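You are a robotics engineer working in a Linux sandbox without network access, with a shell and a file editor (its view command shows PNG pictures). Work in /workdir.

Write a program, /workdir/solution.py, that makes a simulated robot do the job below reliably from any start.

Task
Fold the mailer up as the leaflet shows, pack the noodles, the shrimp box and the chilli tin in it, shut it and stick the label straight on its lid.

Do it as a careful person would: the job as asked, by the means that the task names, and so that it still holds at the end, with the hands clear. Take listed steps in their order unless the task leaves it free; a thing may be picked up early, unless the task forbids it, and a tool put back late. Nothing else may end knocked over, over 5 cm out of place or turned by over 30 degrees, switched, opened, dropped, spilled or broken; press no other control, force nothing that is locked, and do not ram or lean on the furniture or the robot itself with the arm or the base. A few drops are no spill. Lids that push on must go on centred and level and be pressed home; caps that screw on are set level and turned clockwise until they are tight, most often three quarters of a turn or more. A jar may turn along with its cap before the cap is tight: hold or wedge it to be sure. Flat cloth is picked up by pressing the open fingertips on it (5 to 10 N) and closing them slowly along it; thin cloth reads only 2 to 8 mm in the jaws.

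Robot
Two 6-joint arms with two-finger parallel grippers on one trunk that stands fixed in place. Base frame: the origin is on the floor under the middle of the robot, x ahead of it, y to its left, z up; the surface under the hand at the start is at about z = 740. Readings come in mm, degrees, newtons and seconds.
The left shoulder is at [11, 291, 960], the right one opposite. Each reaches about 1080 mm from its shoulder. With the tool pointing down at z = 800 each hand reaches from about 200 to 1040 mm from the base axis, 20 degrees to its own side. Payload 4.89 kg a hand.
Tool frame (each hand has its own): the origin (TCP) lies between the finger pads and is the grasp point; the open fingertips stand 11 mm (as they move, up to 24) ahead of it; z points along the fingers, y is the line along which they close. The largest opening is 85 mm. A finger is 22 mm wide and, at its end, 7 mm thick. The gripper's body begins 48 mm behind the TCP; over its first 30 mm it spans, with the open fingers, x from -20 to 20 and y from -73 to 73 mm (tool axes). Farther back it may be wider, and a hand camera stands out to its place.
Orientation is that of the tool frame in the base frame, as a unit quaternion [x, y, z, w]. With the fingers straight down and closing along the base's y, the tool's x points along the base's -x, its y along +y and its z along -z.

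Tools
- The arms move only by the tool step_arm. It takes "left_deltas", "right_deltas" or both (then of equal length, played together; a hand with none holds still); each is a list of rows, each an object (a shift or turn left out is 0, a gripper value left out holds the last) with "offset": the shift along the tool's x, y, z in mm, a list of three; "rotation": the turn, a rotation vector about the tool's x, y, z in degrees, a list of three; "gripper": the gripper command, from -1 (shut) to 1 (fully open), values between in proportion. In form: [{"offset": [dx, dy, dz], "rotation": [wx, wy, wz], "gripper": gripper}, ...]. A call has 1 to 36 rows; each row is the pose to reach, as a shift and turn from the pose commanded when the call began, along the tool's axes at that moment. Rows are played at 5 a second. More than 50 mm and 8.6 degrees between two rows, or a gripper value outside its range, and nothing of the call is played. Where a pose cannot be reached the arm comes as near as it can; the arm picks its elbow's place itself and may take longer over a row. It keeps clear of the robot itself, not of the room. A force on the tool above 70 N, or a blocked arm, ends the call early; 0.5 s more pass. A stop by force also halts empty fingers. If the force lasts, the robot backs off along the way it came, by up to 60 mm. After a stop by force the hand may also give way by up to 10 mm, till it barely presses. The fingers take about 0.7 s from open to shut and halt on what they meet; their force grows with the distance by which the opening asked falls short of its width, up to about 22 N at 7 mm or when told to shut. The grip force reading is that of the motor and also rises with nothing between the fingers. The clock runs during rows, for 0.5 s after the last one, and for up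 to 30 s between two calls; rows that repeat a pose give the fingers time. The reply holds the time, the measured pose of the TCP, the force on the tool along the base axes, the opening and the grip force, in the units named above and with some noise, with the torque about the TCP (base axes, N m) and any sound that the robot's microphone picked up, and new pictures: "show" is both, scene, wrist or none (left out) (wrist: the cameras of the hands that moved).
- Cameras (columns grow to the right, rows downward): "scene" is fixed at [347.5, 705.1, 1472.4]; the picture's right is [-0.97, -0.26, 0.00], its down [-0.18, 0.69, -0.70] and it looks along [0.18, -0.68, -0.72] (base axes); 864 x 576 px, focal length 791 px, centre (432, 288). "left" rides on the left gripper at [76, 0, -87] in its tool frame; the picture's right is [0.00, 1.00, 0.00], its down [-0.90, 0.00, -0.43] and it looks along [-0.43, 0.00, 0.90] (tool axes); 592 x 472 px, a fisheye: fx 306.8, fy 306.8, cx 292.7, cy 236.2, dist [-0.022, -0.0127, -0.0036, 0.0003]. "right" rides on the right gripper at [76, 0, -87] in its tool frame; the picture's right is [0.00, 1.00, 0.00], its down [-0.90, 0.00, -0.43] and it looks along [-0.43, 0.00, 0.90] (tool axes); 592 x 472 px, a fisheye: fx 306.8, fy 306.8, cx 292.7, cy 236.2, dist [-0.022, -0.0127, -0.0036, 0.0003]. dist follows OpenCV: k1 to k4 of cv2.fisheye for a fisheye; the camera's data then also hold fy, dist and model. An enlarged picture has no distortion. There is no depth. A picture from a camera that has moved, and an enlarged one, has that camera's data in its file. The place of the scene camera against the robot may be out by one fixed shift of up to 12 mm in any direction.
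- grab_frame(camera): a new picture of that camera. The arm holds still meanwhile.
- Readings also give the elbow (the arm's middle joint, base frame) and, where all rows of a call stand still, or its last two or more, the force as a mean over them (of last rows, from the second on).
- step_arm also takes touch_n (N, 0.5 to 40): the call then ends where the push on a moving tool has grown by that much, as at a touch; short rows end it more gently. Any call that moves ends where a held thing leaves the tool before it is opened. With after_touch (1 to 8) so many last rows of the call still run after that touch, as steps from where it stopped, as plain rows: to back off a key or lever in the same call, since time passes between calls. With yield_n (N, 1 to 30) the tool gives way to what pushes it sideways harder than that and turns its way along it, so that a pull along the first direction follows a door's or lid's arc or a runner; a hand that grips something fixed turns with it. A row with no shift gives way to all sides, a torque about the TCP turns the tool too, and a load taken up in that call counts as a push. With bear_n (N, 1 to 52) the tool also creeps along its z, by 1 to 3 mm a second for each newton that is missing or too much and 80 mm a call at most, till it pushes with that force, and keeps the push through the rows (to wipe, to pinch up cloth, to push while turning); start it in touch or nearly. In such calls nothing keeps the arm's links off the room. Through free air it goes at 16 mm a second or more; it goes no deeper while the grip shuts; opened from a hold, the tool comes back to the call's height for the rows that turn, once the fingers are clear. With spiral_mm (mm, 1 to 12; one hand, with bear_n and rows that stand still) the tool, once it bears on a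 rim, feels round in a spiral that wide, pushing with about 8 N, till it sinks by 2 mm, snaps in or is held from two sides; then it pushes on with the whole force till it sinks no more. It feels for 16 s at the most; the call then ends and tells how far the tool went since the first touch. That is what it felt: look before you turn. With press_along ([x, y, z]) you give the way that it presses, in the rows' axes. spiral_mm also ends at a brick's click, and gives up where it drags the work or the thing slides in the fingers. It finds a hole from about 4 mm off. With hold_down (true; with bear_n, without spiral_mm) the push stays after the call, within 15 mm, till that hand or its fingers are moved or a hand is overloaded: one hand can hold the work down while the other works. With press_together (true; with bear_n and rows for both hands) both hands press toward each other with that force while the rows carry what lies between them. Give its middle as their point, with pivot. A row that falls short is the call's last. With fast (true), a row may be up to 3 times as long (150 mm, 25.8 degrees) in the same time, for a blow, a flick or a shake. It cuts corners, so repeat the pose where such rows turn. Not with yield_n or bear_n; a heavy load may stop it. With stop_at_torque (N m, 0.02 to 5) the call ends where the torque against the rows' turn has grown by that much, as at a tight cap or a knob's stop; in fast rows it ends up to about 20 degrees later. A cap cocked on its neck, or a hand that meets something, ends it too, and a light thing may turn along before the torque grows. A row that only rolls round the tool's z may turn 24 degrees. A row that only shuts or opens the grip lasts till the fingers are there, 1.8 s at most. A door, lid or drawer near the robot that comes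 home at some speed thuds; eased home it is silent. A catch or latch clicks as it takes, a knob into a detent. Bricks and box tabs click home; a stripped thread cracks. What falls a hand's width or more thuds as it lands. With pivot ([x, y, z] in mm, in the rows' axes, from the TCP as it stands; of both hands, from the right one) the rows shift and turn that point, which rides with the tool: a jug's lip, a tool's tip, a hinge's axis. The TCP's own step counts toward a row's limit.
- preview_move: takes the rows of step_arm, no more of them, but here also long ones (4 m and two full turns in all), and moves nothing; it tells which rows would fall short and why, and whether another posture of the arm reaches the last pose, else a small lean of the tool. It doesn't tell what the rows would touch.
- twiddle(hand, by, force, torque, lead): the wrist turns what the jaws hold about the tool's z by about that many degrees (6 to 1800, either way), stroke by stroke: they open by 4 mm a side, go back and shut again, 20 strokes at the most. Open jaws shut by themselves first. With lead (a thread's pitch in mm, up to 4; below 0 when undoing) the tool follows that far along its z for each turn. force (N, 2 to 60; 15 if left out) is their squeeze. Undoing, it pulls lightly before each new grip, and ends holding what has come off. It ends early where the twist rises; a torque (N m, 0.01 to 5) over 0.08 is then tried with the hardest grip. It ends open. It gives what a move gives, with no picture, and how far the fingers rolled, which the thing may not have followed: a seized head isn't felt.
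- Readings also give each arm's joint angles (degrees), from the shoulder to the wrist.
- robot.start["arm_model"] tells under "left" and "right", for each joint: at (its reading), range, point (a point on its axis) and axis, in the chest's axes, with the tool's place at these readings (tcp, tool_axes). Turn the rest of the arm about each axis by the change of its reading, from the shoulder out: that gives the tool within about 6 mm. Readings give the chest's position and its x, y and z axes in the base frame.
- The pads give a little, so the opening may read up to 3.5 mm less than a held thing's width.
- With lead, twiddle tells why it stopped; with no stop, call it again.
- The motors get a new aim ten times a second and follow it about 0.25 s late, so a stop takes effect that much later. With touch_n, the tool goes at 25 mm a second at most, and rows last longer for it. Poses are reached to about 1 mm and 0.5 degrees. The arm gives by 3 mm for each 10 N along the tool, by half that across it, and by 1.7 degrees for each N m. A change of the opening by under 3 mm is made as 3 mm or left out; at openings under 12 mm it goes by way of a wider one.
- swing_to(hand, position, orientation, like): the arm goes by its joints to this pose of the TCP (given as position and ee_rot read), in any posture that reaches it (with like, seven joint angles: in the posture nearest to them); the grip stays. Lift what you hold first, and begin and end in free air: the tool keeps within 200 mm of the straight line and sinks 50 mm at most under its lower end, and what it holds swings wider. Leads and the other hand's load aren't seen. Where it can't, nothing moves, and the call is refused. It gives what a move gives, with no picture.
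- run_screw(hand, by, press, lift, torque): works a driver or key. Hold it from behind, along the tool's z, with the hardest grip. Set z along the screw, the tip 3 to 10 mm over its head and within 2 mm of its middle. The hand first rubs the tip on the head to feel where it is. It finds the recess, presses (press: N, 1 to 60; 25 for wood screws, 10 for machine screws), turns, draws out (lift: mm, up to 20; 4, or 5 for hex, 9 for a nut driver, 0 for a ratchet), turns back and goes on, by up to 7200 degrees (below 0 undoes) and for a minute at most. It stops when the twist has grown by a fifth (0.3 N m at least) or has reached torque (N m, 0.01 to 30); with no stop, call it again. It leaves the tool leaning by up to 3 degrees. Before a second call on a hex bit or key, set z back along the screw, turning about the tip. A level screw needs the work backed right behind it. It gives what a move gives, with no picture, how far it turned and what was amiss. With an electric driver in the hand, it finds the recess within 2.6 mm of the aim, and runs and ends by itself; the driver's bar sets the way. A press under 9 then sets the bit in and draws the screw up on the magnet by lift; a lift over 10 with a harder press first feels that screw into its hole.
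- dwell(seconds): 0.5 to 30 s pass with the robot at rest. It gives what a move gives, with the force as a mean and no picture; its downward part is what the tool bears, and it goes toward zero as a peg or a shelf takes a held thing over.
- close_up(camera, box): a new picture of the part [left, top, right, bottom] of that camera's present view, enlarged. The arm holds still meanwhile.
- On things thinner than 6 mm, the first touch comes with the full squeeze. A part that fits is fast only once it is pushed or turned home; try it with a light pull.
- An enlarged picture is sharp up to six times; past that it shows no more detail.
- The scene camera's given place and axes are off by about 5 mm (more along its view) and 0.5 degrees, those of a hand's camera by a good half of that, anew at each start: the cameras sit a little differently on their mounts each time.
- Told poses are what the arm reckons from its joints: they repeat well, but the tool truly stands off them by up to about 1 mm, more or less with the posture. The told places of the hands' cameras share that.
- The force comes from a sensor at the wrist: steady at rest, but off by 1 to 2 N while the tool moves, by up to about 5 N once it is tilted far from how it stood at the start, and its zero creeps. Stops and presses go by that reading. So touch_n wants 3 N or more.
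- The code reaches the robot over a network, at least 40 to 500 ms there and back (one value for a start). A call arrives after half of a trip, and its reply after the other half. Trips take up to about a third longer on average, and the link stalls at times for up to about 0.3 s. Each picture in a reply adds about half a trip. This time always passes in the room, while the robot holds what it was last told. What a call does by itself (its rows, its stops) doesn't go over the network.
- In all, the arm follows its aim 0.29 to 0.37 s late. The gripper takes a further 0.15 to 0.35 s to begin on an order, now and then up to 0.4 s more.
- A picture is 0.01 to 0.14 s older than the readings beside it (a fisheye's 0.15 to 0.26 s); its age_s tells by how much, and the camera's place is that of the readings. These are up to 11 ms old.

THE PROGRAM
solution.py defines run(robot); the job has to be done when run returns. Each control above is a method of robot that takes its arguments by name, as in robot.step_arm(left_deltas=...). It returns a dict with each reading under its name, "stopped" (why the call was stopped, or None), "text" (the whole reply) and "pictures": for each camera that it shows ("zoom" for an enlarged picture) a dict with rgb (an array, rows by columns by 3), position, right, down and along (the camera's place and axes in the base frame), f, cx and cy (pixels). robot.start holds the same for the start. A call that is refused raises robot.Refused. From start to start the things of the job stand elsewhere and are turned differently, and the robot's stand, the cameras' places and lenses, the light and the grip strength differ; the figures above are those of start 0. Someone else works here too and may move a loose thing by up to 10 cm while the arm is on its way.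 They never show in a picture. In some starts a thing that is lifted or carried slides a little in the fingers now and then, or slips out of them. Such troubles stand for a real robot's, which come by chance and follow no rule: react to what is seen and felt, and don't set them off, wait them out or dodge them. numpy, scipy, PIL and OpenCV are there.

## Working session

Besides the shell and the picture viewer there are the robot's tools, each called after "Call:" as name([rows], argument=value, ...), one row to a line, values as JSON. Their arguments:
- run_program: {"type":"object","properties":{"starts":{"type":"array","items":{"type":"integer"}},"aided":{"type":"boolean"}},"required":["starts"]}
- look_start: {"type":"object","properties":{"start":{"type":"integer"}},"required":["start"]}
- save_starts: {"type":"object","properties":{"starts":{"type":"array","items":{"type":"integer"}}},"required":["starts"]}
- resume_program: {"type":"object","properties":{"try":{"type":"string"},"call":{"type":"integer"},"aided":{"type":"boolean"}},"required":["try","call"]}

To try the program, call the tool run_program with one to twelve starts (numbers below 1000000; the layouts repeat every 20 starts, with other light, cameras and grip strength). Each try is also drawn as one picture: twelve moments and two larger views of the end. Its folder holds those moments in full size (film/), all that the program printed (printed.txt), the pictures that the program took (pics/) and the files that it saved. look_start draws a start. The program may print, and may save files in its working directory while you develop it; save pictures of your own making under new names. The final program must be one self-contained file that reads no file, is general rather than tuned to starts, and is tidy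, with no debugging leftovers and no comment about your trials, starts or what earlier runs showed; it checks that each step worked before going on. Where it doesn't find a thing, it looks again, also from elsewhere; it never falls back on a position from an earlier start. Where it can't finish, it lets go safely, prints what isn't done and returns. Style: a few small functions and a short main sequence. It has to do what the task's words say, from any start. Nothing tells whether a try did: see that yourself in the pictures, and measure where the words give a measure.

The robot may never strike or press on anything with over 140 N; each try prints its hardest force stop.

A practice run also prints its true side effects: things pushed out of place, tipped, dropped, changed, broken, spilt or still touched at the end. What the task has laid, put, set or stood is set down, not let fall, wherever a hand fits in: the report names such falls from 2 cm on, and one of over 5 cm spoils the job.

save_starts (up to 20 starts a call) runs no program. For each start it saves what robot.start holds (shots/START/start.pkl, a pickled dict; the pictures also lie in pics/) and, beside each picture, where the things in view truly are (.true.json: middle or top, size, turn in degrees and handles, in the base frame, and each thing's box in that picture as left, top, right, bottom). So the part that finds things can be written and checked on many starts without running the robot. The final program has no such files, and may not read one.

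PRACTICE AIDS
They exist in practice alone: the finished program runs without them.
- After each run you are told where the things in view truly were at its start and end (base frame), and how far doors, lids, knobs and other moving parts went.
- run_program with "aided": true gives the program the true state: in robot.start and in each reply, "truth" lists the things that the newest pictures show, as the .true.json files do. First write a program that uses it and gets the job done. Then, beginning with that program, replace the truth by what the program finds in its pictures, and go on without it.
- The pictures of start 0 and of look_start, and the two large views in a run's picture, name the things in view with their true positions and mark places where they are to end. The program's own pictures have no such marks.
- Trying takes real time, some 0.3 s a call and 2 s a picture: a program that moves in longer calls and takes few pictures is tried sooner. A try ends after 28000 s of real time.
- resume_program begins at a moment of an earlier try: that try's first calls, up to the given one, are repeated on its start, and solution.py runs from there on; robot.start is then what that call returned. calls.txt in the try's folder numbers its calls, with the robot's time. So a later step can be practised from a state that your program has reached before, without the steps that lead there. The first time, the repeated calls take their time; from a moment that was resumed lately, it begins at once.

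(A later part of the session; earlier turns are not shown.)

```bash
cd /workdir && ls && cat src/a_geometry.py src/b_mailer.py src/c_sight.py
```

```text
__pycache__
clr.py
common.py
dev.py
ears.py
exp.py
exp_sides.py
kin.py
label.py
lib0.py
lid.py
lid_038.py
mk.sh
model.py
mont.py
pics
runs
shots
side.py
solution.py
src
start0
tmp
vis.py
"""Fold a mailer, pack three goods in it, shut it and label it.

Lengths are in mm and angles in degrees. The mailer's own frame lies on the table under the
middle of its base, with u toward the lid, v to the left and h up.
"""
import re
from functools import partial
from itertools import combinations, product

import cv2
import numpy as np
from scipy.optimize import least_squares
from scipy.spatial.transform import Rotation

X, Y, Z = np.eye(3)
LEFT, RIGHT = 1, -1
NAME = {LEFT: 'left', RIGHT: 'right'}
TABLE = 740.0


class Failed(Exception):
    """A step did not work."""


# ---------------------------------------------------------------- geometry

def unit(v):
    v = np.asarray(v, float)
    return v / np.linalg.norm(v)


def spin(vector):
    """The rotation matrix of a rotation vector in degrees."""
    return cv2.Rodrigues(np.radians(np.asarray(vector, float)))[0]


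def spin_of(R):
    return Rotation.from_matrix(R).as_rotvec(degrees=True)


def pose(p=(0, 0, 0), R=np.eye(3)):
    T = np.eye(4)
    T[:3, :3], T[:3, 3] = R, p
    return T


def level(x, y, z, yaw):
    return pose((x, y, z), spin(yaw * Z))


def yaw_of(T):
    return np.degrees(np.arctan2(T[1, 0], T[0, 0]))


def inverse(T):
    return pose(-T[:3, 3] @ T[:3, :3], T[:3, :3].T)


def apply(T, points):
    return np.asarray(points, float) @ T[:3, :3].T + T[:3, 3]


def shift(T, d):
    return pose(T[:3, 3] + d, T[:3, :3])


def back(T, d):
    """A hand's pose drawn back along its fingers."""
    return shift(T, -d * T[:3, 2])


def about(point, vector):
    R = spin(vector)
    return pose(point - R @ point, R)


def blend(A, B, s):
    turn = spin(s * spin_of(A[:3, :3].T @ B[:3, :3]))
    return pose(A[:3, 3] + s * (B[:3, 3] - A[:3, 3]), A[:3, :3] @ turn)


def gap(A, B):
    """Distance and angle between two poses."""
    return np.linalg.norm(A[:3, 3] - B[:3, 3]), np.linalg.norm(spin_of(A[:3, :3].T @ B[:3, :3]))


def pointing(fingers, camera):
    """A hand's orientation from the way of its fingers and the side that its camera is on."""
    z = unit(fingers)
    x = unit(camera - z * (camera @ z))
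    return np.column_stack([x, np.cross(z, x), z])


def tilted(du, dv, camera):
    """A hand that points down, its wrist leaning by these angles toward u and v."""
    return pointing([-np.tan(np.radians(du)), -np.tan(np.radians(dv)), -1], camera)


def finger_reach(opening):
    return np.interp(opening, [20, 40, 60, 85], [24, 23, 19, 11])


def tips_at(point, R, opening=0):
    """The pose of a hand whose fingertips are centred on a point."""
    return pose(np.asarray(point, float) - finger_reach(opening) * R[:, 2], R)


# ---------------------------------------------------------------- the mailer

def mirrored(points):
    return points + [(u, -v) for u, v in reversed(points)]


def cut_blank():
    """Each panel's parent, a point of its crease, the way out from there, and its outline."""
    panels = {
        'base': (None, (0, 0), (1, 0), mirrored([(-61.3, 98.2), (61.3, 98.2)])),
        'front wall': ('base', (-61.3, 0), (-1, 0),
                       mirrored([(-61.3, 95), (-134.5, 95), (-134.5, 11), (-127, 8), (-124, 3)])),
        'back wall': ('base', (61.3, 0), (1, 0), mirrored([(61.3, 95), (134.5, 95)])),
        'lid': ('back wall', (134.5, 0), (1, 0), mirrored([(134.5, 87), (254.5, 87)])),
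        'flap': ('lid', (254.5, 0), (1, 0),
                 mirrored([(254.5, 83), (300, 83), (312, 79), (319, 70), (321.5, 60)])),
    }
    ear = [(65, 95), (64.5, 150), (67.5, 152.7), (116.8, 152.7), (130.3, 128), (132.8, 95)]
    wing = [(139, 87), (140.5, 100), (147, 115), (158, 127), (173, 140), (189, 151.4), (225.6, 151.4), (248.8, 87)]
    for s, side in NAME.items():
        for name, parent, v, outline in (
                ('front ear', 'front wall', 95, [(-u, v) for u, v in ear]),
                ('back ear', 'back wall', 95, ear),
                ('wing', 'lid', 87, wing),
                ('outer wall', 'base', 98.2, [(-63, 98.2), (-63, 171.3), (63, 171.3), (63, 98.2)]),
                ('wall top', f'{side} outer wall', 171.3,
                 [(-59.5, 171.3), (-59.5, 178.3), (59.5, 178.3), (59.5, 171.3)]),
                ('inner wall', f'{side} wall top', 178.3,
                 [(-59, 178.3), (-55.5, 250), (55.5, 250), (59, 178.3)])):
            panels[f'{side} {name}'] = (parent, (0, s * v), (0, s), [(u, s * v) for u, v in outline])
    return panels


PANELS = cut_blank()


def placed(name, folds):
    """Carries a panel from the flat blank, with z = 0 in mid card, to the mailer's frame."""
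    parent, crease, out, _ = PANELS[name]
    if parent is None:
        return pose(1.5 * Z)
    axis = np.array([out[1], -out[0], 0])
    return placed(parent, folds) @ about(np.array([*crease, 0]), folds.get(name, 0) * axis)


def frame_of(state):
    return level(state['x'], state['y'], TABLE, state['yaw'])


def tipped(angle):
    """Tips the mailer back about the crease of its back wall."""
    return about(61.3 * X, angle * Y)


def rim_of(outline, pitch=5):
    """Points along an outline and, for each, the way out of it."""
    corners = np.array(outline, float)
    sense = np.sign(cv2.contourArea(np.float32(corners), oriented=True))
    points, outward = [], []
    for a, b in zip(corners, np.roll(corners, -1, 0)):
        n = max(1, round(np.linalg.norm(b - a) / pitch))
        points += [[*(a + (b - a) * (i + 0.5) / n), 0] for i in range(n)]
        outward += [sense * np.cross(unit([*(b - a), 0]), Z)] * n
    return np.array(points), np.array(outward)


RIMS = {name: rim_of(panel[3]) for name, panel in PANELS.items()}


# ---------------------------------------------------------------- seeing

class View:
    """A picture from a hand's camera, with the error of that camera's mount."""

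    def __init__(self, side, picture, mounts):
        self.side, self.lens, self.mounts = side, picture, mounts
        axes = np.column_stack([picture[k] for k in ('right', 'down', 'along')])
        self.told = pose(picture['position'], axes)
        self.rgb = cv2.GaussianBlur(np.float32(picture['rgb']), (0, 0), 0.7)
        r, g, b = cv2.split(self.rgb)
        self.tint = g - r
        self.green = np.float32((g - np.maximum(r, b)) / (g + 10) > 0.1)
        self.wood = np.float32((r > 1.06 * g) & (g > 1.12 * b) & (r > 60))

    def camera(self, state=()):
        errors = {**self.mounts, **dict(state)}
        error = [errors.get((self.side, i), 0) for i in range(6)]
        return self.told @ pose(error[:3], spin(error[3:]))

    def project(self, points, state=()):
        p, lens = apply(inverse(self.camera(state)), points), self.lens
        radius = np.hypot(p[..., 0], p[..., 1]) + 1e-9
        angle = np.minimum(np.arctan2(radius, p[..., 2]), 1.35)
        scale = angle * np.polyval([*lens['dist'][::-1], 1], angle ** 2) / radius
        return p[..., :2] * scale[..., None] * [lens['f'], lens['fy']] + [lens['cx'], lens['cy']]

    def flattened(self, image, xs, ys, z):
        """An image of this view laid onto a level plane: rows along x, columns along y."""
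        return sample(image, self.project(np.stack(np.meshgrid(xs, ys, [z], indexing='ij'), -1)[:, :, 0]))


def sample(image, pixels):
    pixels = np.float32(pixels)
    return cv2.remap(image, pixels[..., 0], pixels[..., 1], cv2.INTER_LINEAR)


def match_rim(view, state, carry, rim, outward, span, strength):
    """Pairs the points of a rim with the best edge within span pixels across it."""
    at, beyond, along = (view.project(apply(carry(state), rim + d), state)
                         for d in (0, outward, np.cross(outward, Z)))
    normal = (along - at) @ [[0, 1], [-1, 0]]
    normal *= (np.sign(np.sum(normal * (beyond - at), 1)) / np.linalg.norm(normal, axis=1))[:, None]
    steps = np.arange(-span - 0.5, span + 0.6, 0.5)
    edge, allowed = strength(lambda d: at[:, None] + (steps[:, None] + d) * normal[:, None])
    before, here, after = edge[:, :-2], edge[:, 1:-1], edge[:, 2:]
    peaks = allowed[:, 1:-1] & (here >= before) & (here > after) & (here > 0)
    best = np.arange(len(rim)), np.argmax(peaks * here / (span + np.abs(steps[1:-1])), 1)
    bend = np.maximum(2 * here - before - after, 1e-6)
    offset = steps[1:-1][best[1]] + 0.25 * ((after - before) / bend)[best]
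    found = peaks.any(1)
    return view, carry, rim[found], (at + offset[:, None] * normal)[found], normal[found]


def refine(views, state, spread, matcher, spans):
    """Fits the named parts of a state, each within about its spread, to the edges in the views.

    Returns the new state and how far, in pixels, each edge that was found misses it."""
    keys, sigma = list(spread), np.array(list(spread.values()), float)
    start = np.array([state.get(k, 0) for k in keys], float)

    def state_at(x):
        return {**state, **dict(zip(keys, start + x * sigma))}

    def misses(x, matches):
        trial = state_at(x)
        return np.concatenate([0.7 * x] + [
            np.sum((view.project(apply(carry(trial), rim), trial) - seen) * normal, 1)
            for view, carry, rim, seen, normal in matches if len(rim)])

    x = np.zeros(len(keys))
    for span in spans:
        matches = [m for view in views for m in matcher(view, state_at(x), span)]
        x = least_squares(misses, x, args=(matches,), loss='cauchy', f_scale=span / 3, max_nfev=8).x
    return state_at(x), np.abs(misses(x, matches)[len(keys):])


def panel_pose(name, state):
    return frame_of(state) @ tipped(state.get('tip', 0)) @ placed(name, state)


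def silhouette(view, state):
    mask = np.zeros(view.green.shape, np.float32)
    for name, (rim, _) in RIMS.items():
        outline = view.project(apply(panel_pose(name, state), rim), state)
        cv2.fillPoly(mask, [np.int32(np.round(outline * 16))], 1, shift=4)
    return mask


def mailer_edges(view, state, span):
    """Matches the mailer's silhouette to places where green card borders on the table."""
    covered = silhouette(view, state)

    def strength(across):
        free = sample(covered, across(3).mean(1, keepdims=True)) < 0.5
        allowed = free & (sample(view.green, across(-2.5)) > 0.5) & (sample(view.wood, across(2.5)) > 0.5)
        return sample(view.tint, across(-0.5)) - sample(view.tint, across(0.5)), allowed

    for name, (rim, outward) in RIMS.items():
        carry = partial(panel_pose, name)
        face = np.sign(apply(inverse(carry(state)), view.camera(state)[:3, 3])[2])
        yield match_rim(view, state, carry, rim + 1.5 * face * Z, outward, span, strength)


def cover_green(views, state, spread):
    """Moves the named parts of a state until the silhouette covers green and leaves the wood."""
    def merit(trial):
        strain = sum(((trial.get(k, 0) - state.get(k, 0)) / s) ** 2 for k, s in spread.items())
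        return sum(np.vdot(silhouette(v, trial), v.green - v.wood) for v in views) - 20 * strain

    best, top = state, merit(state)
    for stride in (2, 1, 0.5, 0.25, 0.1):
        for _ in range(12):
            before = best
            for key, way in product(spread, (stride, -stride)):
                trial = {**best, key: best.get(key, 0) + way * spread[key]}
                value = merit(trial)
                if value > top:
                    best, top = trial, value
            if best is before:
                break
    return best


def misfit(views, state):
    """The share of the silhouette on which the pictures clearly disagree with a state."""
    wrong, area, near = 0, 1, np.ones((5, 5))
    for view in views:
        covered = silhouette(view, state)
        _, blobs = cv2.connectedComponents(np.uint8(view.green))
        card = view.green * np.isin(blobs, blobs[covered * view.green > 0])
        wrong += np.sum(cv2.erode(covered, near) * view.wood + (1 - cv2.dilate(covered, near)) * card)
        area += np.sum(covered * (view.green + view.wood))
    return wrong / area if area > 2000 else 1


def fit_mailer(views, state, spread):
    """The state of the mailer that the views show. It may have been moved since it was last seen."""
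    near = {'x': 8, 'y': 8, 'yaw': 3, **spread}
    for turn, wide in ((0, {}), *((t, {'x': 60, 'y': 60, 'yaw': 15}) for t in (0, 35, -35))):
        rough = {k: v for k, v in {**near, **wide}.items() if isinstance(k, str)}
        guess = cover_green(views, {**state, 'yaw': state['yaw'] + turn}, rough)
        fit, _ = refine(views, guess, near, mailer_edges, (10, 5, 3, 2))
        if misfit(views, fit) < 0.03:
            return fit
    raise Failed('the mailer is not seen in the shape that it should have')


def table_edge(views):
    """A frame on the table's front edge, with u into the table."""
    xs, ys, points = np.arange(180, 700), np.arange(-300, 400, 5), []
    for view in views:
        wood, green = (view.flattened(image, xs, ys, TABLE) for image in (view.wood, view.green))
        for y, top, card in zip(ys, wood.T, green.T):
            first = np.argmax(np.convolve(top, np.ones(15), 'valid') > 14)
            if first > 10 and card[:first].sum() < 1:
                points.append((xs[first], y))
    if len(points) < 30:
        raise Failed("the table's edge is not seen")
    x, y = np.transpose(points)
    lines = [np.polyfit(y[[i, j]], x[[i, j]], 1) for i, j in combinations(range(0, len(x), 4), 2) if y[i] != y[j]]
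    on_edge = max((np.abs(np.polyval(line, y) - x) < 3 for line in lines), key=np.sum)
    slope, x0 = np.polyfit(y[on_edge], x[on_edge], 1)
    return level(x0, 0, TABLE, -np.degrees(np.arctan(slope)))


# The loose things: their size along u, v and h, and the range of their hue.
THINGS = {
    'noodles': ((50, 120, 17), (305, 348)),
    'shrimp box': ((50, 85, 16), (15, 42)),
    'chilli tin': ((54, 54, 16), (348, 373)),
    'label': ((92, 92, 0), None),
}
GOODS = ('noodles', 'shrimp box', 'chilli tin')
BOARD, FEEDER = TABLE + 10, TABLE + 75


def thing_frame(thing):
    return level(thing['x'], thing['y'], thing['z'], thing['yaw'])


def thing_rim(name):
    u, v, _ = np.array(THINGS[name][0]) / 2
    if name == 'chilli tin':
        return rim_of([(u * np.cos(a), v * np.sin(a)) for a in np.radians(range(0, 360, 12))])
    return rim_of(mirrored([(-u, v), (u, v)]))


def thing_edges(name, view, thing, span):
    """Matches the silhouette of a thing to edges of any colour."""
    def strength(across):
        edge = np.linalg.norm(sample(view.rgb, across(-0.7)) - sample(view.rgb, across(0.7)), axis=-1)
        return edge, edge > 14

    rim, outward = thing_rim(name)
    eye = apply(inverse(thing_frame(thing)), view.camera()[:3, 3])
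    rim[np.sum(outward * (eye - rim), 1) < 0, 2] = THINGS[name][0][2]
    yield match_rim(view, thing, thing_frame, rim, outward, span, strength)


def settle(name, view, thing):
    """The exact place of a thing that is about where it is expected, else None."""
    fit, misses = refine([view], thing, {'x': 8, 'y': 8, 'yaw': 6}, partial(thing_edges, name), (7, 4, 2.5))
    return fit if np.sum(misses < 1.2) > 0.7 * len(thing_rim(name)[0]) else None


def stencil(name, yaw, pitch):
    """Where a thing shows its own colour, and where it does not."""
    (depth, width, _), _ = THINGS[name]
    x, y = np.mgrid[-120:121:pitch, -120:121:pitch]
    u, v, _ = np.moveaxis(np.stack([x, y, 0 * x], -1) @ spin(yaw * Z), -1, 0)
    out = np.hypot(u, v) - depth / 2 if name == 'chilli tin' else np.maximum(abs(u) - depth / 2, abs(v) - width / 2)
    own, other = out < 0, (out > 2) & (out < 14)
    if name == 'noodles':
        own &= abs(v) > 52
    if name == 'label':
        other = (out > 2) & (u > -10) & (u < 70) & (abs(v) < 57)
    return own / own.sum(), other / other.sum()


def colour_maps(name, view):
    """How much each pixel looks like a thing, and like what cannot lie around it."""
    if name == 'label':
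        return view.rgb.min(2) / 128, view.rgb.max(2) / 128
    hue, depth, light = cv2.split(cv2.cvtColor(view.rgb / 255, cv2.COLOR_RGB2HSV))
    low, high = THINGS[name][1]
    pale = np.median(depth[view.wood > 0]) + 0.04 if name == 'shrimp box' and view.wood.any() else 0.2
    own = np.clip((depth - pale) / 0.12, 0, 1) * ((hue - low) % 360 < high - low) * (light > 0.3)
    return np.float32(own), np.float32(own)


def spot(name, view, supports):
    """Searches a whole view for a thing that lies at one of these heights."""
    pitch, found = 3, []
    xs, ys = np.arange(200, 1000, pitch), np.arange(-700, 700, pitch)
    for z in supports:
        own, other = (view.flattened(m, xs, ys, z + THINGS[name][0][2]) for m in colour_maps(name, view))
        for yaw in [0] if name == 'chilli tin' else range(-90, 90, 6):
            inside, outside = stencil(name, yaw, pitch)
            merit = cv2.filter2D(own, -1, inside) - cv2.filter2D(other, -1, outside)
            i, j = np.unravel_index(np.argmax(merit), merit.shape)
            found.append((merit[i, j], {'x': xs[i], 'y': ys[j], 'z': z, 'yaw': yaw}))
    merit, thing = max(found, key=lambda f: f[0])
    return settle(name, view, thing) if merit > 0.45 else None
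```

```bash
cd /workdir && cat dev.py tmp/t6.py
```

```text
import json,glob,numpy as np,cv2,vis,os
np.set_printoptions(precision=1,suppress=True,linewidth=220)
def load(*names):
    ns={}
    for f in sorted(glob.glob('/workdir/src/[a-y]_*.py')):
        if not names or os.path.basename(f)[0] in names: exec(compile(open(f).read(),f,'exec'),ns)
    return ns
def truth(k):
    T={}
    for f in glob.glob(f'/workdir/shots/{k}/pics/*.true.json'):
        for t in json.load(open(f))['things']: T[t['name']]=t
    return T
def draw(ns,view,state,scale=2):
    im=cv2.resize(view.lens['rgb'],None,fx=scale,fy=scale,interpolation=cv2.INTER_CUBIC)[:,:,::-1].copy()
    for n in ns['RIMS']:
        q=(view.project(ns['apply'](ns['panel_pose'](n,state),ns['RIMS'][n][0]),state)+.5)*scale-.5
        cv2.polylines(im,[np.int32(q*8)],True,(255,0,255),1,cv2.LINE_AA,3)
    return im
import sys; sys.path.insert(0,'/workdir')
from dev import *
import time
ns=load(); globals().update(ns)
for k in range(20):
    T=truth(k); m=T['mailer']; st=dict(x=m['centre'][0],y=m['centre'][1],yaw=m['yaw']+90)
    mounts={}; V={s:View(s,vis.load(f'shots/{k}/pics/000_{NAME[s]}.png'),mounts) for s in NAME}
    sp={(s,i):[3,3,4,.3,.3,.3][i] for i in range(6) for s in NAME}
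    t=time.time(); f=fit_mailer(list(V.values()),dict(x=500,y=0,yaw=0),sp); t=time.time()-t
    out=[k,np.array([f[q]-st[q] for q in st]),round(misfit(list(V.values()),f),3),f'{t:.1f}s']
    f,_=refine(list(V.values()),st,sp,mailer_edges,(20,10,5,3,2)); mounts.update({q:f[q] for q in sp})
    t=time.time()
    for n in THINGS:
        r=spot(n,V[1 if n=='label' else -1],[FEEDER] if n=='label' else [BOARD,TABLE])
        out+=[n[:3],r and np.array([r['x']-T[n]['centre'][0],r['y']-T[n]['centre'][1],r['z']-T[n]['foot_top_z'][0],(r['yaw']-T[n]['yaw'])%180-90 if n!='chilli tin' else 0])]
    try: E=table_edge(list(V.values())); out+=['edge',round(E[0,3]),round(yaw_of(E),1)]
    except Failed: pass
    print(*out,f'{time.time()-t:.1f}s')
```

```bash
cd /workdir && cat lib0.py common.py model.py ears.py side.py
```

```text
import json
import numpy as np
import cv2
from scipy.spatial.transform import Rotation as Rot, Slerp
np.set_printoptions(precision=1, suppress=True, linewidth=200)

def unit(v):
    v = np.asarray(v, float)
    return v / np.linalg.norm(v)

def rot(axis, deg):
    return Rot.from_rotvec(unit(axis) * np.radians(deg)).as_matrix()

X, Y, Z = np.eye(3)

def pose(p, R):
    T = np.eye(4); T[:3, :3] = R; T[:3, 3] = p
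    return T

def axes(z, x):
    z = unit(z); x = unit(np.asarray(x, float) - z * np.dot(x, z))
    return np.column_stack([x, np.cross(z, x), z])

def blend(A, B, s):
    w = Rot.from_matrix(A[:3, :3].T @ B[:3, :3]).as_rotvec()
    return pose(A[:3, 3] + s * (B[:3, 3] - A[:3, 3]), A[:3, :3] @ Rot.from_rotvec(w * s).as_matrix())

def gap(A, B):
    return np.linalg.norm(A[:3, 3] - B[:3, 3]), np.degrees(Rot.from_matrix(A[:3, :3].T @ B[:3, :3]).magnitude())

DOWN = np.diag([-1.0, 1.0, -1.0])

def split(h, T):
    "Lean (a rotation vector) and heading of a hand, the heading within the wrist's range."
    w = np.cross(-Z, T[:3, 2]); n = np.linalg.norm(w)
    w = w / max(n, 1e-9) * np.arctan2(n, -T[2, 2])
    H = Rot.from_rotvec(-w).as_matrix() @ T[:3, :3] @ DOWN
    wrist = T[:3, 3] - 242 * T[:3, 2]; side = 1 if h == 'left' else -1
    d = wrist[:2] - [60, 420 * side]
    arm = np.arctan2(d[1], d[0]) + side * np.arcsin(min(1, 130 / np.linalg.norm(d)))
    return w, arm + (np.arctan2(H[1, 0], H[0, 0]) - arm + np.pi) % (2 * np.pi) - np.pi

def way(h, A, B, n=8):
    (w0, a0), (w1, a1) = split(h, A), split(h, B)
    return [pose(A[:3, 3] + s * (B[:3, 3] - A[:3, 3]), Rot.from_rotvec(w0 + s * (w1 - w0)).as_matrix() @ rot(Z, np.degrees(a0 + s * (a1 - a0))) @ DOWN) for s in np.arange(1, n + 1) / n]

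class Bot:
    def fly(s, left=None, right=None, **kw):
        g = {h: T for h, T in (('left', left), ('right', right)) if T is not None}
        n = max(max(int(gap(s.cmd[h], T)[0] / 44) + 1, int((gap(s.cmd[h], T)[1] + 2 * max(0, np.degrees(abs(split(h, T)[1] - split(h, s.cmd[h])[1])) - 180)) / 7.5) + 1) for h, T in g.items())
        return s.move(**{h: way(h, s.cmd[h], T, n) for h, T in g.items()}, **kw)
    def __init__(s, robot):
        s.r = robot; s.truth = {}; s.cmd = {}; s.last = {}
        s.note(robot.start)
        if 'left_position' not in s.last: s.note(robot.dwell(seconds=0.5))
        s.loose = set()
        for h in ('left', 'right'): s.loose.add(h); s.sync(h)
    def sync(s, h):
        T = s.at(h); f = s.force(h)
        if np.linalg.norm(f) < 3: s.loose.discard(h)
        else: T[:3, 3] -= 0.15 * f + 0.15 * T[:3, 2] * (T[:3, 2] @ f)
        s.cmd[h] = T
    def note(s, r):
        s.last.update(r)
        for t in r.get('truth', []) or []: s.truth[t['name']] = t
        return r
    def at(s, h):
        return pose(s.last[h + '_position'], Rot.from_quat(s.last[h + '_ee_rot']).as_matrix())
    def force(s, h): return np.array(s.last[h + '_contact_force'])
    def move(s, left=None, right=None, step=45, turn=8, grip=None, hold=0, **kw):
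        paths = {h: (p if isinstance(p, list) else [p]) for h, p in (('left', left), ('right', right)) if p is not None}
        n = max(len(p) for p in paths.values())
        for h in paths: paths[h] = [s.cmd[h]] + paths[h] + [paths[h][-1]] * (n - len(paths[h]))
        rows = {h: [] for h in paths}
        for i in range(n):
            k = max(max(int(np.ceil(d / step - 1e-6)), int(np.ceil(a / turn - 1e-6)), 1) for d, a in (gap(p[i], p[i + 1]) for p in paths.values()))
            for h, p in paths.items(): rows[h] += [blend(p[i], p[i + 1], (j + 1) / k) for j in range(k)]
        for h in rows: rows[h] += [rows[h][-1]] * hold
        total = len(next(iter(rows.values())))
        for a in range(0, total, 36):
            args = {}
            for h in rows:
                inv = np.linalg.inv(s.cmd[h]); out = []
                for T in rows[h][a:a + 36]:
                    D = inv @ T
                    row = {'offset': D[:3, 3].tolist(), 'rotation': np.degrees(Rot.from_matrix(D[:3, :3]).as_rotvec()).tolist()}
                    g = grip.get(h) if isinstance(grip, dict) else grip
                    if g is not None: row['gripper'] = float(np.clip(g / 42.5 - 1, -1, 1))
                    out.append(row)
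                args[h + '_deltas'] = out
            r = s.note(s.r.step_arm(**args, **kw))
            for h in rows:
                s.cmd[h] = rows[h][a:a + 36][-1]
                if r['stopped'] or 'bear_n' in kw or 'yield_n' in kw or 'out of reach' in r['text']: s.loose.add(h)
                if h in s.loose: s.sync(h)
            if 'out of reach' in r['text']: raise RuntimeError([l for l in r['text'].split('\n') if 'out of reach' in l or 'angles' in l or 'position' in l])
            if r['stopped']:
                print('  stopped:', r['stopped'][:90]) if 'as was asked' not in r['stopped'] else None; break
        return r
    def go(s, h, p, **kw): return s.move(**{h: p}, **kw)
    def swing(s, h, T):
        r = s.note(s.r.swing_to(hand=h, position=T[:3, 3].tolist(), orientation=Rot.from_matrix(T[:3, :3]).as_quat().tolist()))
        s.cmd[h] = T if gap(T, s.at(h))[0] < 3 else s.at(h)
        return r
    def look(s, cam): return s.note(s.r.grab_frame(camera=cam))['pictures'][cam]
    def zoom(s, cam, box): return s.note(s.r.close_up(camera=cam, box=box))['pictures']['zoom']
    def wait(s, t=0.5): return s.note(s.r.dwell(seconds=t))
    def angles(s, *keys):
        return {n[7:]: t['now'] for n, t in s.truth.items() if 'now' in t and (abs(t['now']) > 0.5 if not keys else any(k in n for k in keys))}
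def frame(c,yaw): return pose([c[0],c[1],740.0],rot(Z,yaw))
def tip(B,p,zdir,xdir,off=(0,0,24)):
    R=axes(zdir,xdir); return B@pose(np.asarray(p,float)-R@np.asarray(off,float),R)
def lean(dirn,deg):
    "finger direction with the wrist leaning toward dirn"
    a=np.radians(deg); return -Z*np.cos(a)-unit(dirn)*np.sin(a)
def inb(B,b,h,off=(0,0,24)): return (np.linalg.inv(B)@b.at(h)@np.r_[off,1])[:3]
def fb(B,b,h): return B[:3,:3].T@b.force(h)
def tr(b):
    m=b.truth['mailer']; return m['centre'],m['yaw'],m['tilt'],b.angles()
def press(b,h,n,hold=8,**kw):
    R=b.cmd[h][:3,:3]
    return b.move(**{h:b.cmd[h]},hold=hold,bear_n=n,press_along=(R.T@-Z).tolist(),**kw)
def shift(T,d): return pose(T[:3,3]+np.asarray(d,float),T[:3,:3])
def arc(th,L,rho,lam):
    "leading vertex (out, up) from hinge for a finger leaning lam outward"
    t=np.radians(th); d=np.array([np.cos(t),np.sin(t)]); n=np.array([np.sin(t),-np.cos(t)])
    if th>=90-lam: return rho*d+1.5*n+[0,1.5]
    l=np.radians(lam); return L*d+1.5*n+[0,1.5]-(L-rho)*np.array([np.sin(l),np.cos(l)])
# name: (parent, hinge point, outward direction, outline in the flat blank)
def mirror(pts): return list(pts) + [(u, -v) for u, v in reversed(pts)]
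PANELS = {
    'base': (None, (0, 0), (1, 0), mirror([(-61.3, 98.2), (61.3, 98.2)])),
    'front wall': ('base', (-61.3, 0), (-1, 0), mirror([(-61.3, 95), (-134.5, 95), (-134.5, 11), (-127, 8), (-124, 3)])),
    'back wall': ('base', (61.3, 0), (1, 0), mirror([(61.3, 95), (134.5, 95)])),
    'lid': ('back wall', (134.5, 0), (1, 0), mirror([(134.5, 87), (254.5, 87)])),
    'tuck flap': ('lid', (254.5, 0), (1, 0), mirror([(254.5, 83), (300, 83), (312, 79), (319, 70), (321.5, 60)])),
}
EAR = [(65, 95), (64.5, 150), (67.5, 153), (117, 153), (130, 128), (132.5, 95)]
for side, s in (('left', 1), ('right', -1)):
    for name, parent, v, outline in (
            ('front ear', 'front wall', 95, [(-a, b) for a, b in EAR]),
            ('back ear', 'back wall', 95, EAR),
            ('lid wing', 'lid', 87, [(139, 87), (140.5, 100), (147, 115), (158, 127), (173, 140), (190, 152), (226, 152), (249, 87)]),
            ('outer wall', 'base', 98.2, [(-63, 98.2), (-63, 171.3), (63, 171.3), (63, 98.2)]),
            ('wall top', side + ' outer wall', 171.3, [(-59.5, 171.3), (-59.5, 178.3), (59.5, 178.3), (59.5, 171.3)]),
            ('inner wall', side + ' wall top', 178.3, [(-59, 178.3), (-55.5, 250), (55.5, 250), (59, 178.3)])):
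        PANELS[side + ' ' + name] = (parent, (0, s * v), (0, s), [(a, s * b) for a, b in outline])

def placed(name, angles):
    "Carries a point of the flat blank (z = 0 in mid card) to the box frame."
    parent, at, out, _ = PANELS[name]
    if parent is None: return pose([0, 0, 1.5], np.eye(3))
    R = rot(np.cross([*out, 0], Z), angles.get(name, 0)); p = np.array([*at, 0.0])
    return placed(parent, angles) @ pose(p - R @ p, R)

def apply(T, pts): return np.asarray(pts, float) @ T[:3, :3].T + T[:3, 3]

def against(name, angles, spot, R, edge=None, clear=0.0):
    """Pose in the box frame of a shut hand, turned as R, whose tip lies behind a panel at a spot.
    Where the fingers point away from the panel, they reach round the given point of its edge."""
    P = placed(name, angles); n = P[:3, 2]; f = R[:, 2]
    p = apply(P, [*spot, -1.5])
    if edge is not None and f @ n < 0:
        E = apply(P, [*edge, -1.5]); along = unit(np.cross(n, p - E))
        inward = unit(f - (f @ along) * along)
        p, n = E + np.linalg.norm(p - E) * inward, np.cross(inward, along)
    x, y, z = np.abs(n @ R)
    reach = max(11 * x + 6.5 * y, 7 * x + 12.5 * y - 7 * z)
    return pose(p - (reach + clear) * n - 24 * f, R)

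def leaning(toward, deg, camera):
    return axes(lean(toward, deg), camera)

def true_box(b, cams=('scene',)):
    b.truth = {}
    for c in cams: b.look(c)
    m = b.truth['mailer']; yaw = m['yaw'] + 90; c = np.array(m['centre'][:2])
    A = [(0, 0)]; W = [c]
    for n, t in b.truth.items():
        if n[7:] in PANELS and 'pivot' in t and (PANELS[n[7:]][0] == 'base' or n.endswith('top') and abs(b.truth.get(n.replace('wall top', 'outer wall'), {'now': 9})['now']) < 2):
            A.append(PANELS[n[7:]][1]); W.append(t['pivot'][:2])
    A = np.array(A, float); W = np.array(W)
    if len(A) > 2:
        a = (A - A.mean(0)) @ [1, 1j]; w = (W - W.mean(0)) @ [1, 1j]
        yaw = np.degrees(np.angle((w * a.conj()).sum())); c = W.mean(0) - rot(Z, yaw)[:2, :2] @ A.mean(0)
    print('box', c, round(yaw, 1), 'tilt', m['tilt'], b.angles())
    return frame(c, yaw)

def hold(b, h, B, spot, R, opening, force=20):
    off = (0, 0, np.interp(opening, [0, 20, 40, 60, 85], [24, 24, 23, 19, 11]))
    at = lambda w: B @ pose(np.array([*spot, w]) - R @ off, R)
    b.fly(**{h: at(110)}, grip=opening)
    b.go(h, at(20)); b.go(h, at(0), touch_n=4, step=3)
    press(b, h, force, hold_down=True)

def rise(b, h, d=100): b.go(h, shift(b.cmd[h], (0, 0, d)))

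def reach_of(opening): return np.interp(opening, [0, 20, 40, 60, 85], [24, 24, 23, 19, 11])

def pinch_front(b, h, B, v, angle, tilt=0):
    "Takes the front wall from above."
    s = 1 if h == 'left' else -1
    P = placed('front wall', {'front wall': angle}); down = P[:3, 0]
    R = axes(rot(P[:3, 2], s * tilt) @ down, s * Y)
    G = B @ pose(apply(P, [-134.5 + 32, v, 0]) - 24 * R[:, 2], R)
    b.fly(**{h: shift(G, -70 * G[:3, 2])}, grip=36)
    b.go(h, G, step=25)
    b.go(h, G, grip=0, hold=3)
    print('pinch', b.last[h + '_grip_width'], b.force(h))
    return G

def let_go(b, h, opening=30, d=70):
    b.go(h, b.cmd[h], grip=opening, hold=2)
    b.go(h, shift(b.cmd[h], -d * b.cmd[h][:3, 2]))

def turned(B, at, axis, deg):
    R = rot(axis, deg); p = np.array(at, float)
    return B @ pose(p - R @ p, R) @ np.linalg.inv(B)

def mix(R0, R1, s): return blend(pose([0, 0, 0], R0), pose([0, 0, 0], R1), np.clip(s, 0, 1))[:3, :3]
def tilted(du, dv, camera=-X):
    "A hand whose wrist leans by these angles toward u and v."
    return axes([-np.tan(np.radians(du)), -np.tan(np.radians(dv)), -1], camera)

def side_name(s): return 'left' if s > 0 else 'right'

def ear_pose(s, e, walls, t, clear=0.0):
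    name = f"{side_name(s)} {'back' if e > 0 else 'front'} ear"
    if e > 0: R = tilted(np.interp(t, [0, 20, 70, 150], [12, 8, -20, -20]), s * np.interp(t, [0, 55, 100, 130], [52, 52, 20, 8]))
    else: R = tilted(np.interp(t, [0, 90, 160], [-14, 0, 12]), s * np.interp(t, [0, 90, 130], [15, 15, 5]))
    h = 26; walls = {**walls, 'back wall': walls['back wall'] - np.interp(t, [90, 160], [0, 6])}
    return name, against(name, {**walls, name: t}, (e * (61.3 + h), s * (95 + 42)), R, clear=clear)

def front_grip(h, v, angle, tilt=25):
    s = 1 if h == 'left' else -1
    P = placed('front wall', {'front wall': angle})
    R = axes(rot(P[:3, 2], -s * tilt) @ P[:3, 0], s * Y)
    return pose(apply(P, [-134.5 + 27, v, 0]) - 24 * R[:, 2], R)

def pinch(b, h, G, opening=36):
    b.fly(**{h: shift(G, -70 * G[:3, 2])}, grip=opening)
    b.go(h, G, step=25)
    b.go(h, G, grip=0, hold=3)
    print('pinch', b.last[h + '_grip_width'], b.force(h))

def fold_ear(b, B, s, e, walls, a0, top=168):
    h = side_name(s); at = lambda t, c=0: B @ ear_pose(s, e, walls, t, c)[1]
    S = at(min(a0, 0), 8)
    b.fly(**{h: shift(S, -90 * S[:3, 2] + 30 * Z)}, grip=0)
    b.go(h, [shift(S, -60 * S[:3, 2]), S], step=30)
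    b.go(h, [at(t) for t in np.linspace(min(a0, 0), top, 19)], hold=2)
    b.go(h, [at(t, (top - t) / 10) for t in np.arange(top - 15, 104, -15)])
    rise(b, h, 90)

def high(T, z): return pose([T[0, 3], T[1, 3], max(z, T[2, 3])], T[:3, :3])

def over(b, h, T, z=1070, **kw):
    b.go(h, high(b.cmd[h], z)); b.fly(**{h: high(T, z)}, **kw); b.go(h, T)
def side_angles(s, a, phi):
    n = side_name(s)
    return {n + ' outer wall': a, n + ' wall top': phi / 2, n + ' inner wall': phi / 2}

def tipped(deg): return turned(np.eye(4), (61.3, 0, 0), Y, deg)

def side_pose(s, a, tilt=0, clear=0.0):
    "The shut hand under the side panel while the box is tipped back by tilt."
    T = tipped(tilt); R = tilted(0, s * np.interp(a, [60, 90], [42, 30]))
    u = np.interp(a, [15, 80], [-36, -10]); w = np.interp(a, [0, 60], [220, 226])
    return T @ against(side_name(s) + ' inner wall', side_angles(s, a, 0), (u, s * w), T[:3, :3].T @ R, (u, s * 251), clear)

def roll_pose(s, a, phi, clear=0.0):
    "The open hand, its inner finger behind the inner wall."
    R = tilted(np.interp(phi, [30, 135], [0, -30]), s * np.interp(a + phi, [40, 90, 150], [25, 20, 0]))
    P = placed(side_name(s) + ' inner wall', side_angles(s, a, phi)); n = P[:3, 2]
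    p = apply(P, [np.interp(phi, [30, 135], [-5, 5]), s * (178.3 + 52), -1.5 - clear])
    corners = np.array([[x, -s * y, 11] for x in (-11, 11) for y in (42.5, 49.5)]) @ R.T
    return pose(p - corners[np.argmax(corners @ n)] * [0, 1, 1] - 11 * R[0, 2] * X, R)

def nudge_lid(b, B, s):
    h = side_name(s); R = tilted(10, s * 50)
    at = lambda t, v=138: B @ against(h + ' lid wing', {'back wall': t}, (205, s * v), R)
    under = lambda *a: B @ side_pose(s, *a)
    out = shift(under(28, 0, 12), -75 * under(28)[:3, 2])
    b.go(h, [under(a) for a in (90, 75, 60, 45)] + [under(28, 0, 12), out, at(58, 250), at(58)])
    b.go(h, [at(t) for t in np.linspace(66, 93, 6)] + [at(85), at(77), at(77, 250), out, under(28, 0, 12)])
    b.go(h, [under(a) for a in np.linspace(35, 80, 7)])

def raise_side(b, B, s, grip):
    h, g = side_name(s), side_name(-s)
    at = lambda *a: B @ side_pose(s, *a)
    S = at(0, 30, 5); A = shift(S, -45 * S[:3, 2])
    b.fly(**{h: shift(A, 60 * Z)}, grip=0)
    b.go(g, [B @ tipped(t) @ grip for t in range(0, 31, 5)])
    b.go(h, [A, S], step=25)
    k = np.linspace(0, 1, 9)[1:]
    b.move(**{g: [shift(B @ tipped(30 * (1 - x)) @ grip, -x * Z) for x in k], h: [at(21 * x, 30 * (1 - x)) for x in k]})
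    b.go(h, [at(a) for a in np.linspace(21, 80, 10)])

def roll_side(b, B, s):
    h, g = side_name(s), side_name(-s)
    at = lambda *a: B @ roll_pose(s, *a)
    b.go(h, at(90, 45), step=15); b.go(h, at(90, 45), grip=85, hold=1); show(b, B, 'opened')
    R = tilted(-30, 0); C = B @ pose(np.array([22, s * 94.7, 28]) - 24 * R[:, 2], R)
    b.go(h, [at(90, p) for p in range(60, 136, 15)] + [C]); show(b, B, 'rolled')
    b.go(g, shift(B @ front_grip(g, -s * 45, 92, 30), -Z))
    for i in range(3):
        b.go(h, C, grip=22, hold=2); show(b, B, 'loose')
        press(b, h, 18, hold=6); show(b, B, 'bear')
        r = b.go(h, b.cmd[h], grip=0, hold=2); show(b, B, 'shut')
        if 'click' in r['text']: break
        r = press(b, h, 45, hold=10); show(b, B, 'press')
        if 'click' in r['text']: break
    else: raise RuntimeError('no click')
    b.go(h, shift(b.at(h), Z), grip=40, hold=2); rise(b, h, 80); show(b, B, 'up')

def show(b, B, t, cams=('scene',)):
    snd = [l for l in b.last['text'].split('\n') if 'heard' in l]; b.truth = {}
    for c in cams: b.look(c)
    sh = lambda k: ''.join(w[0] for w in k.split()[:-1]).upper() + k.split()[-1]
    print(t, *snd, 'L', inb(B, b, 'left'), fb(B, b, 'left'), 'R', inb(B, b, 'right'), fb(B, b, 'right'), ' '.join(f'{sh(k)}={v}' for k, v in b.angles().items() if 'wall' in k and abs(v) > 5))
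```

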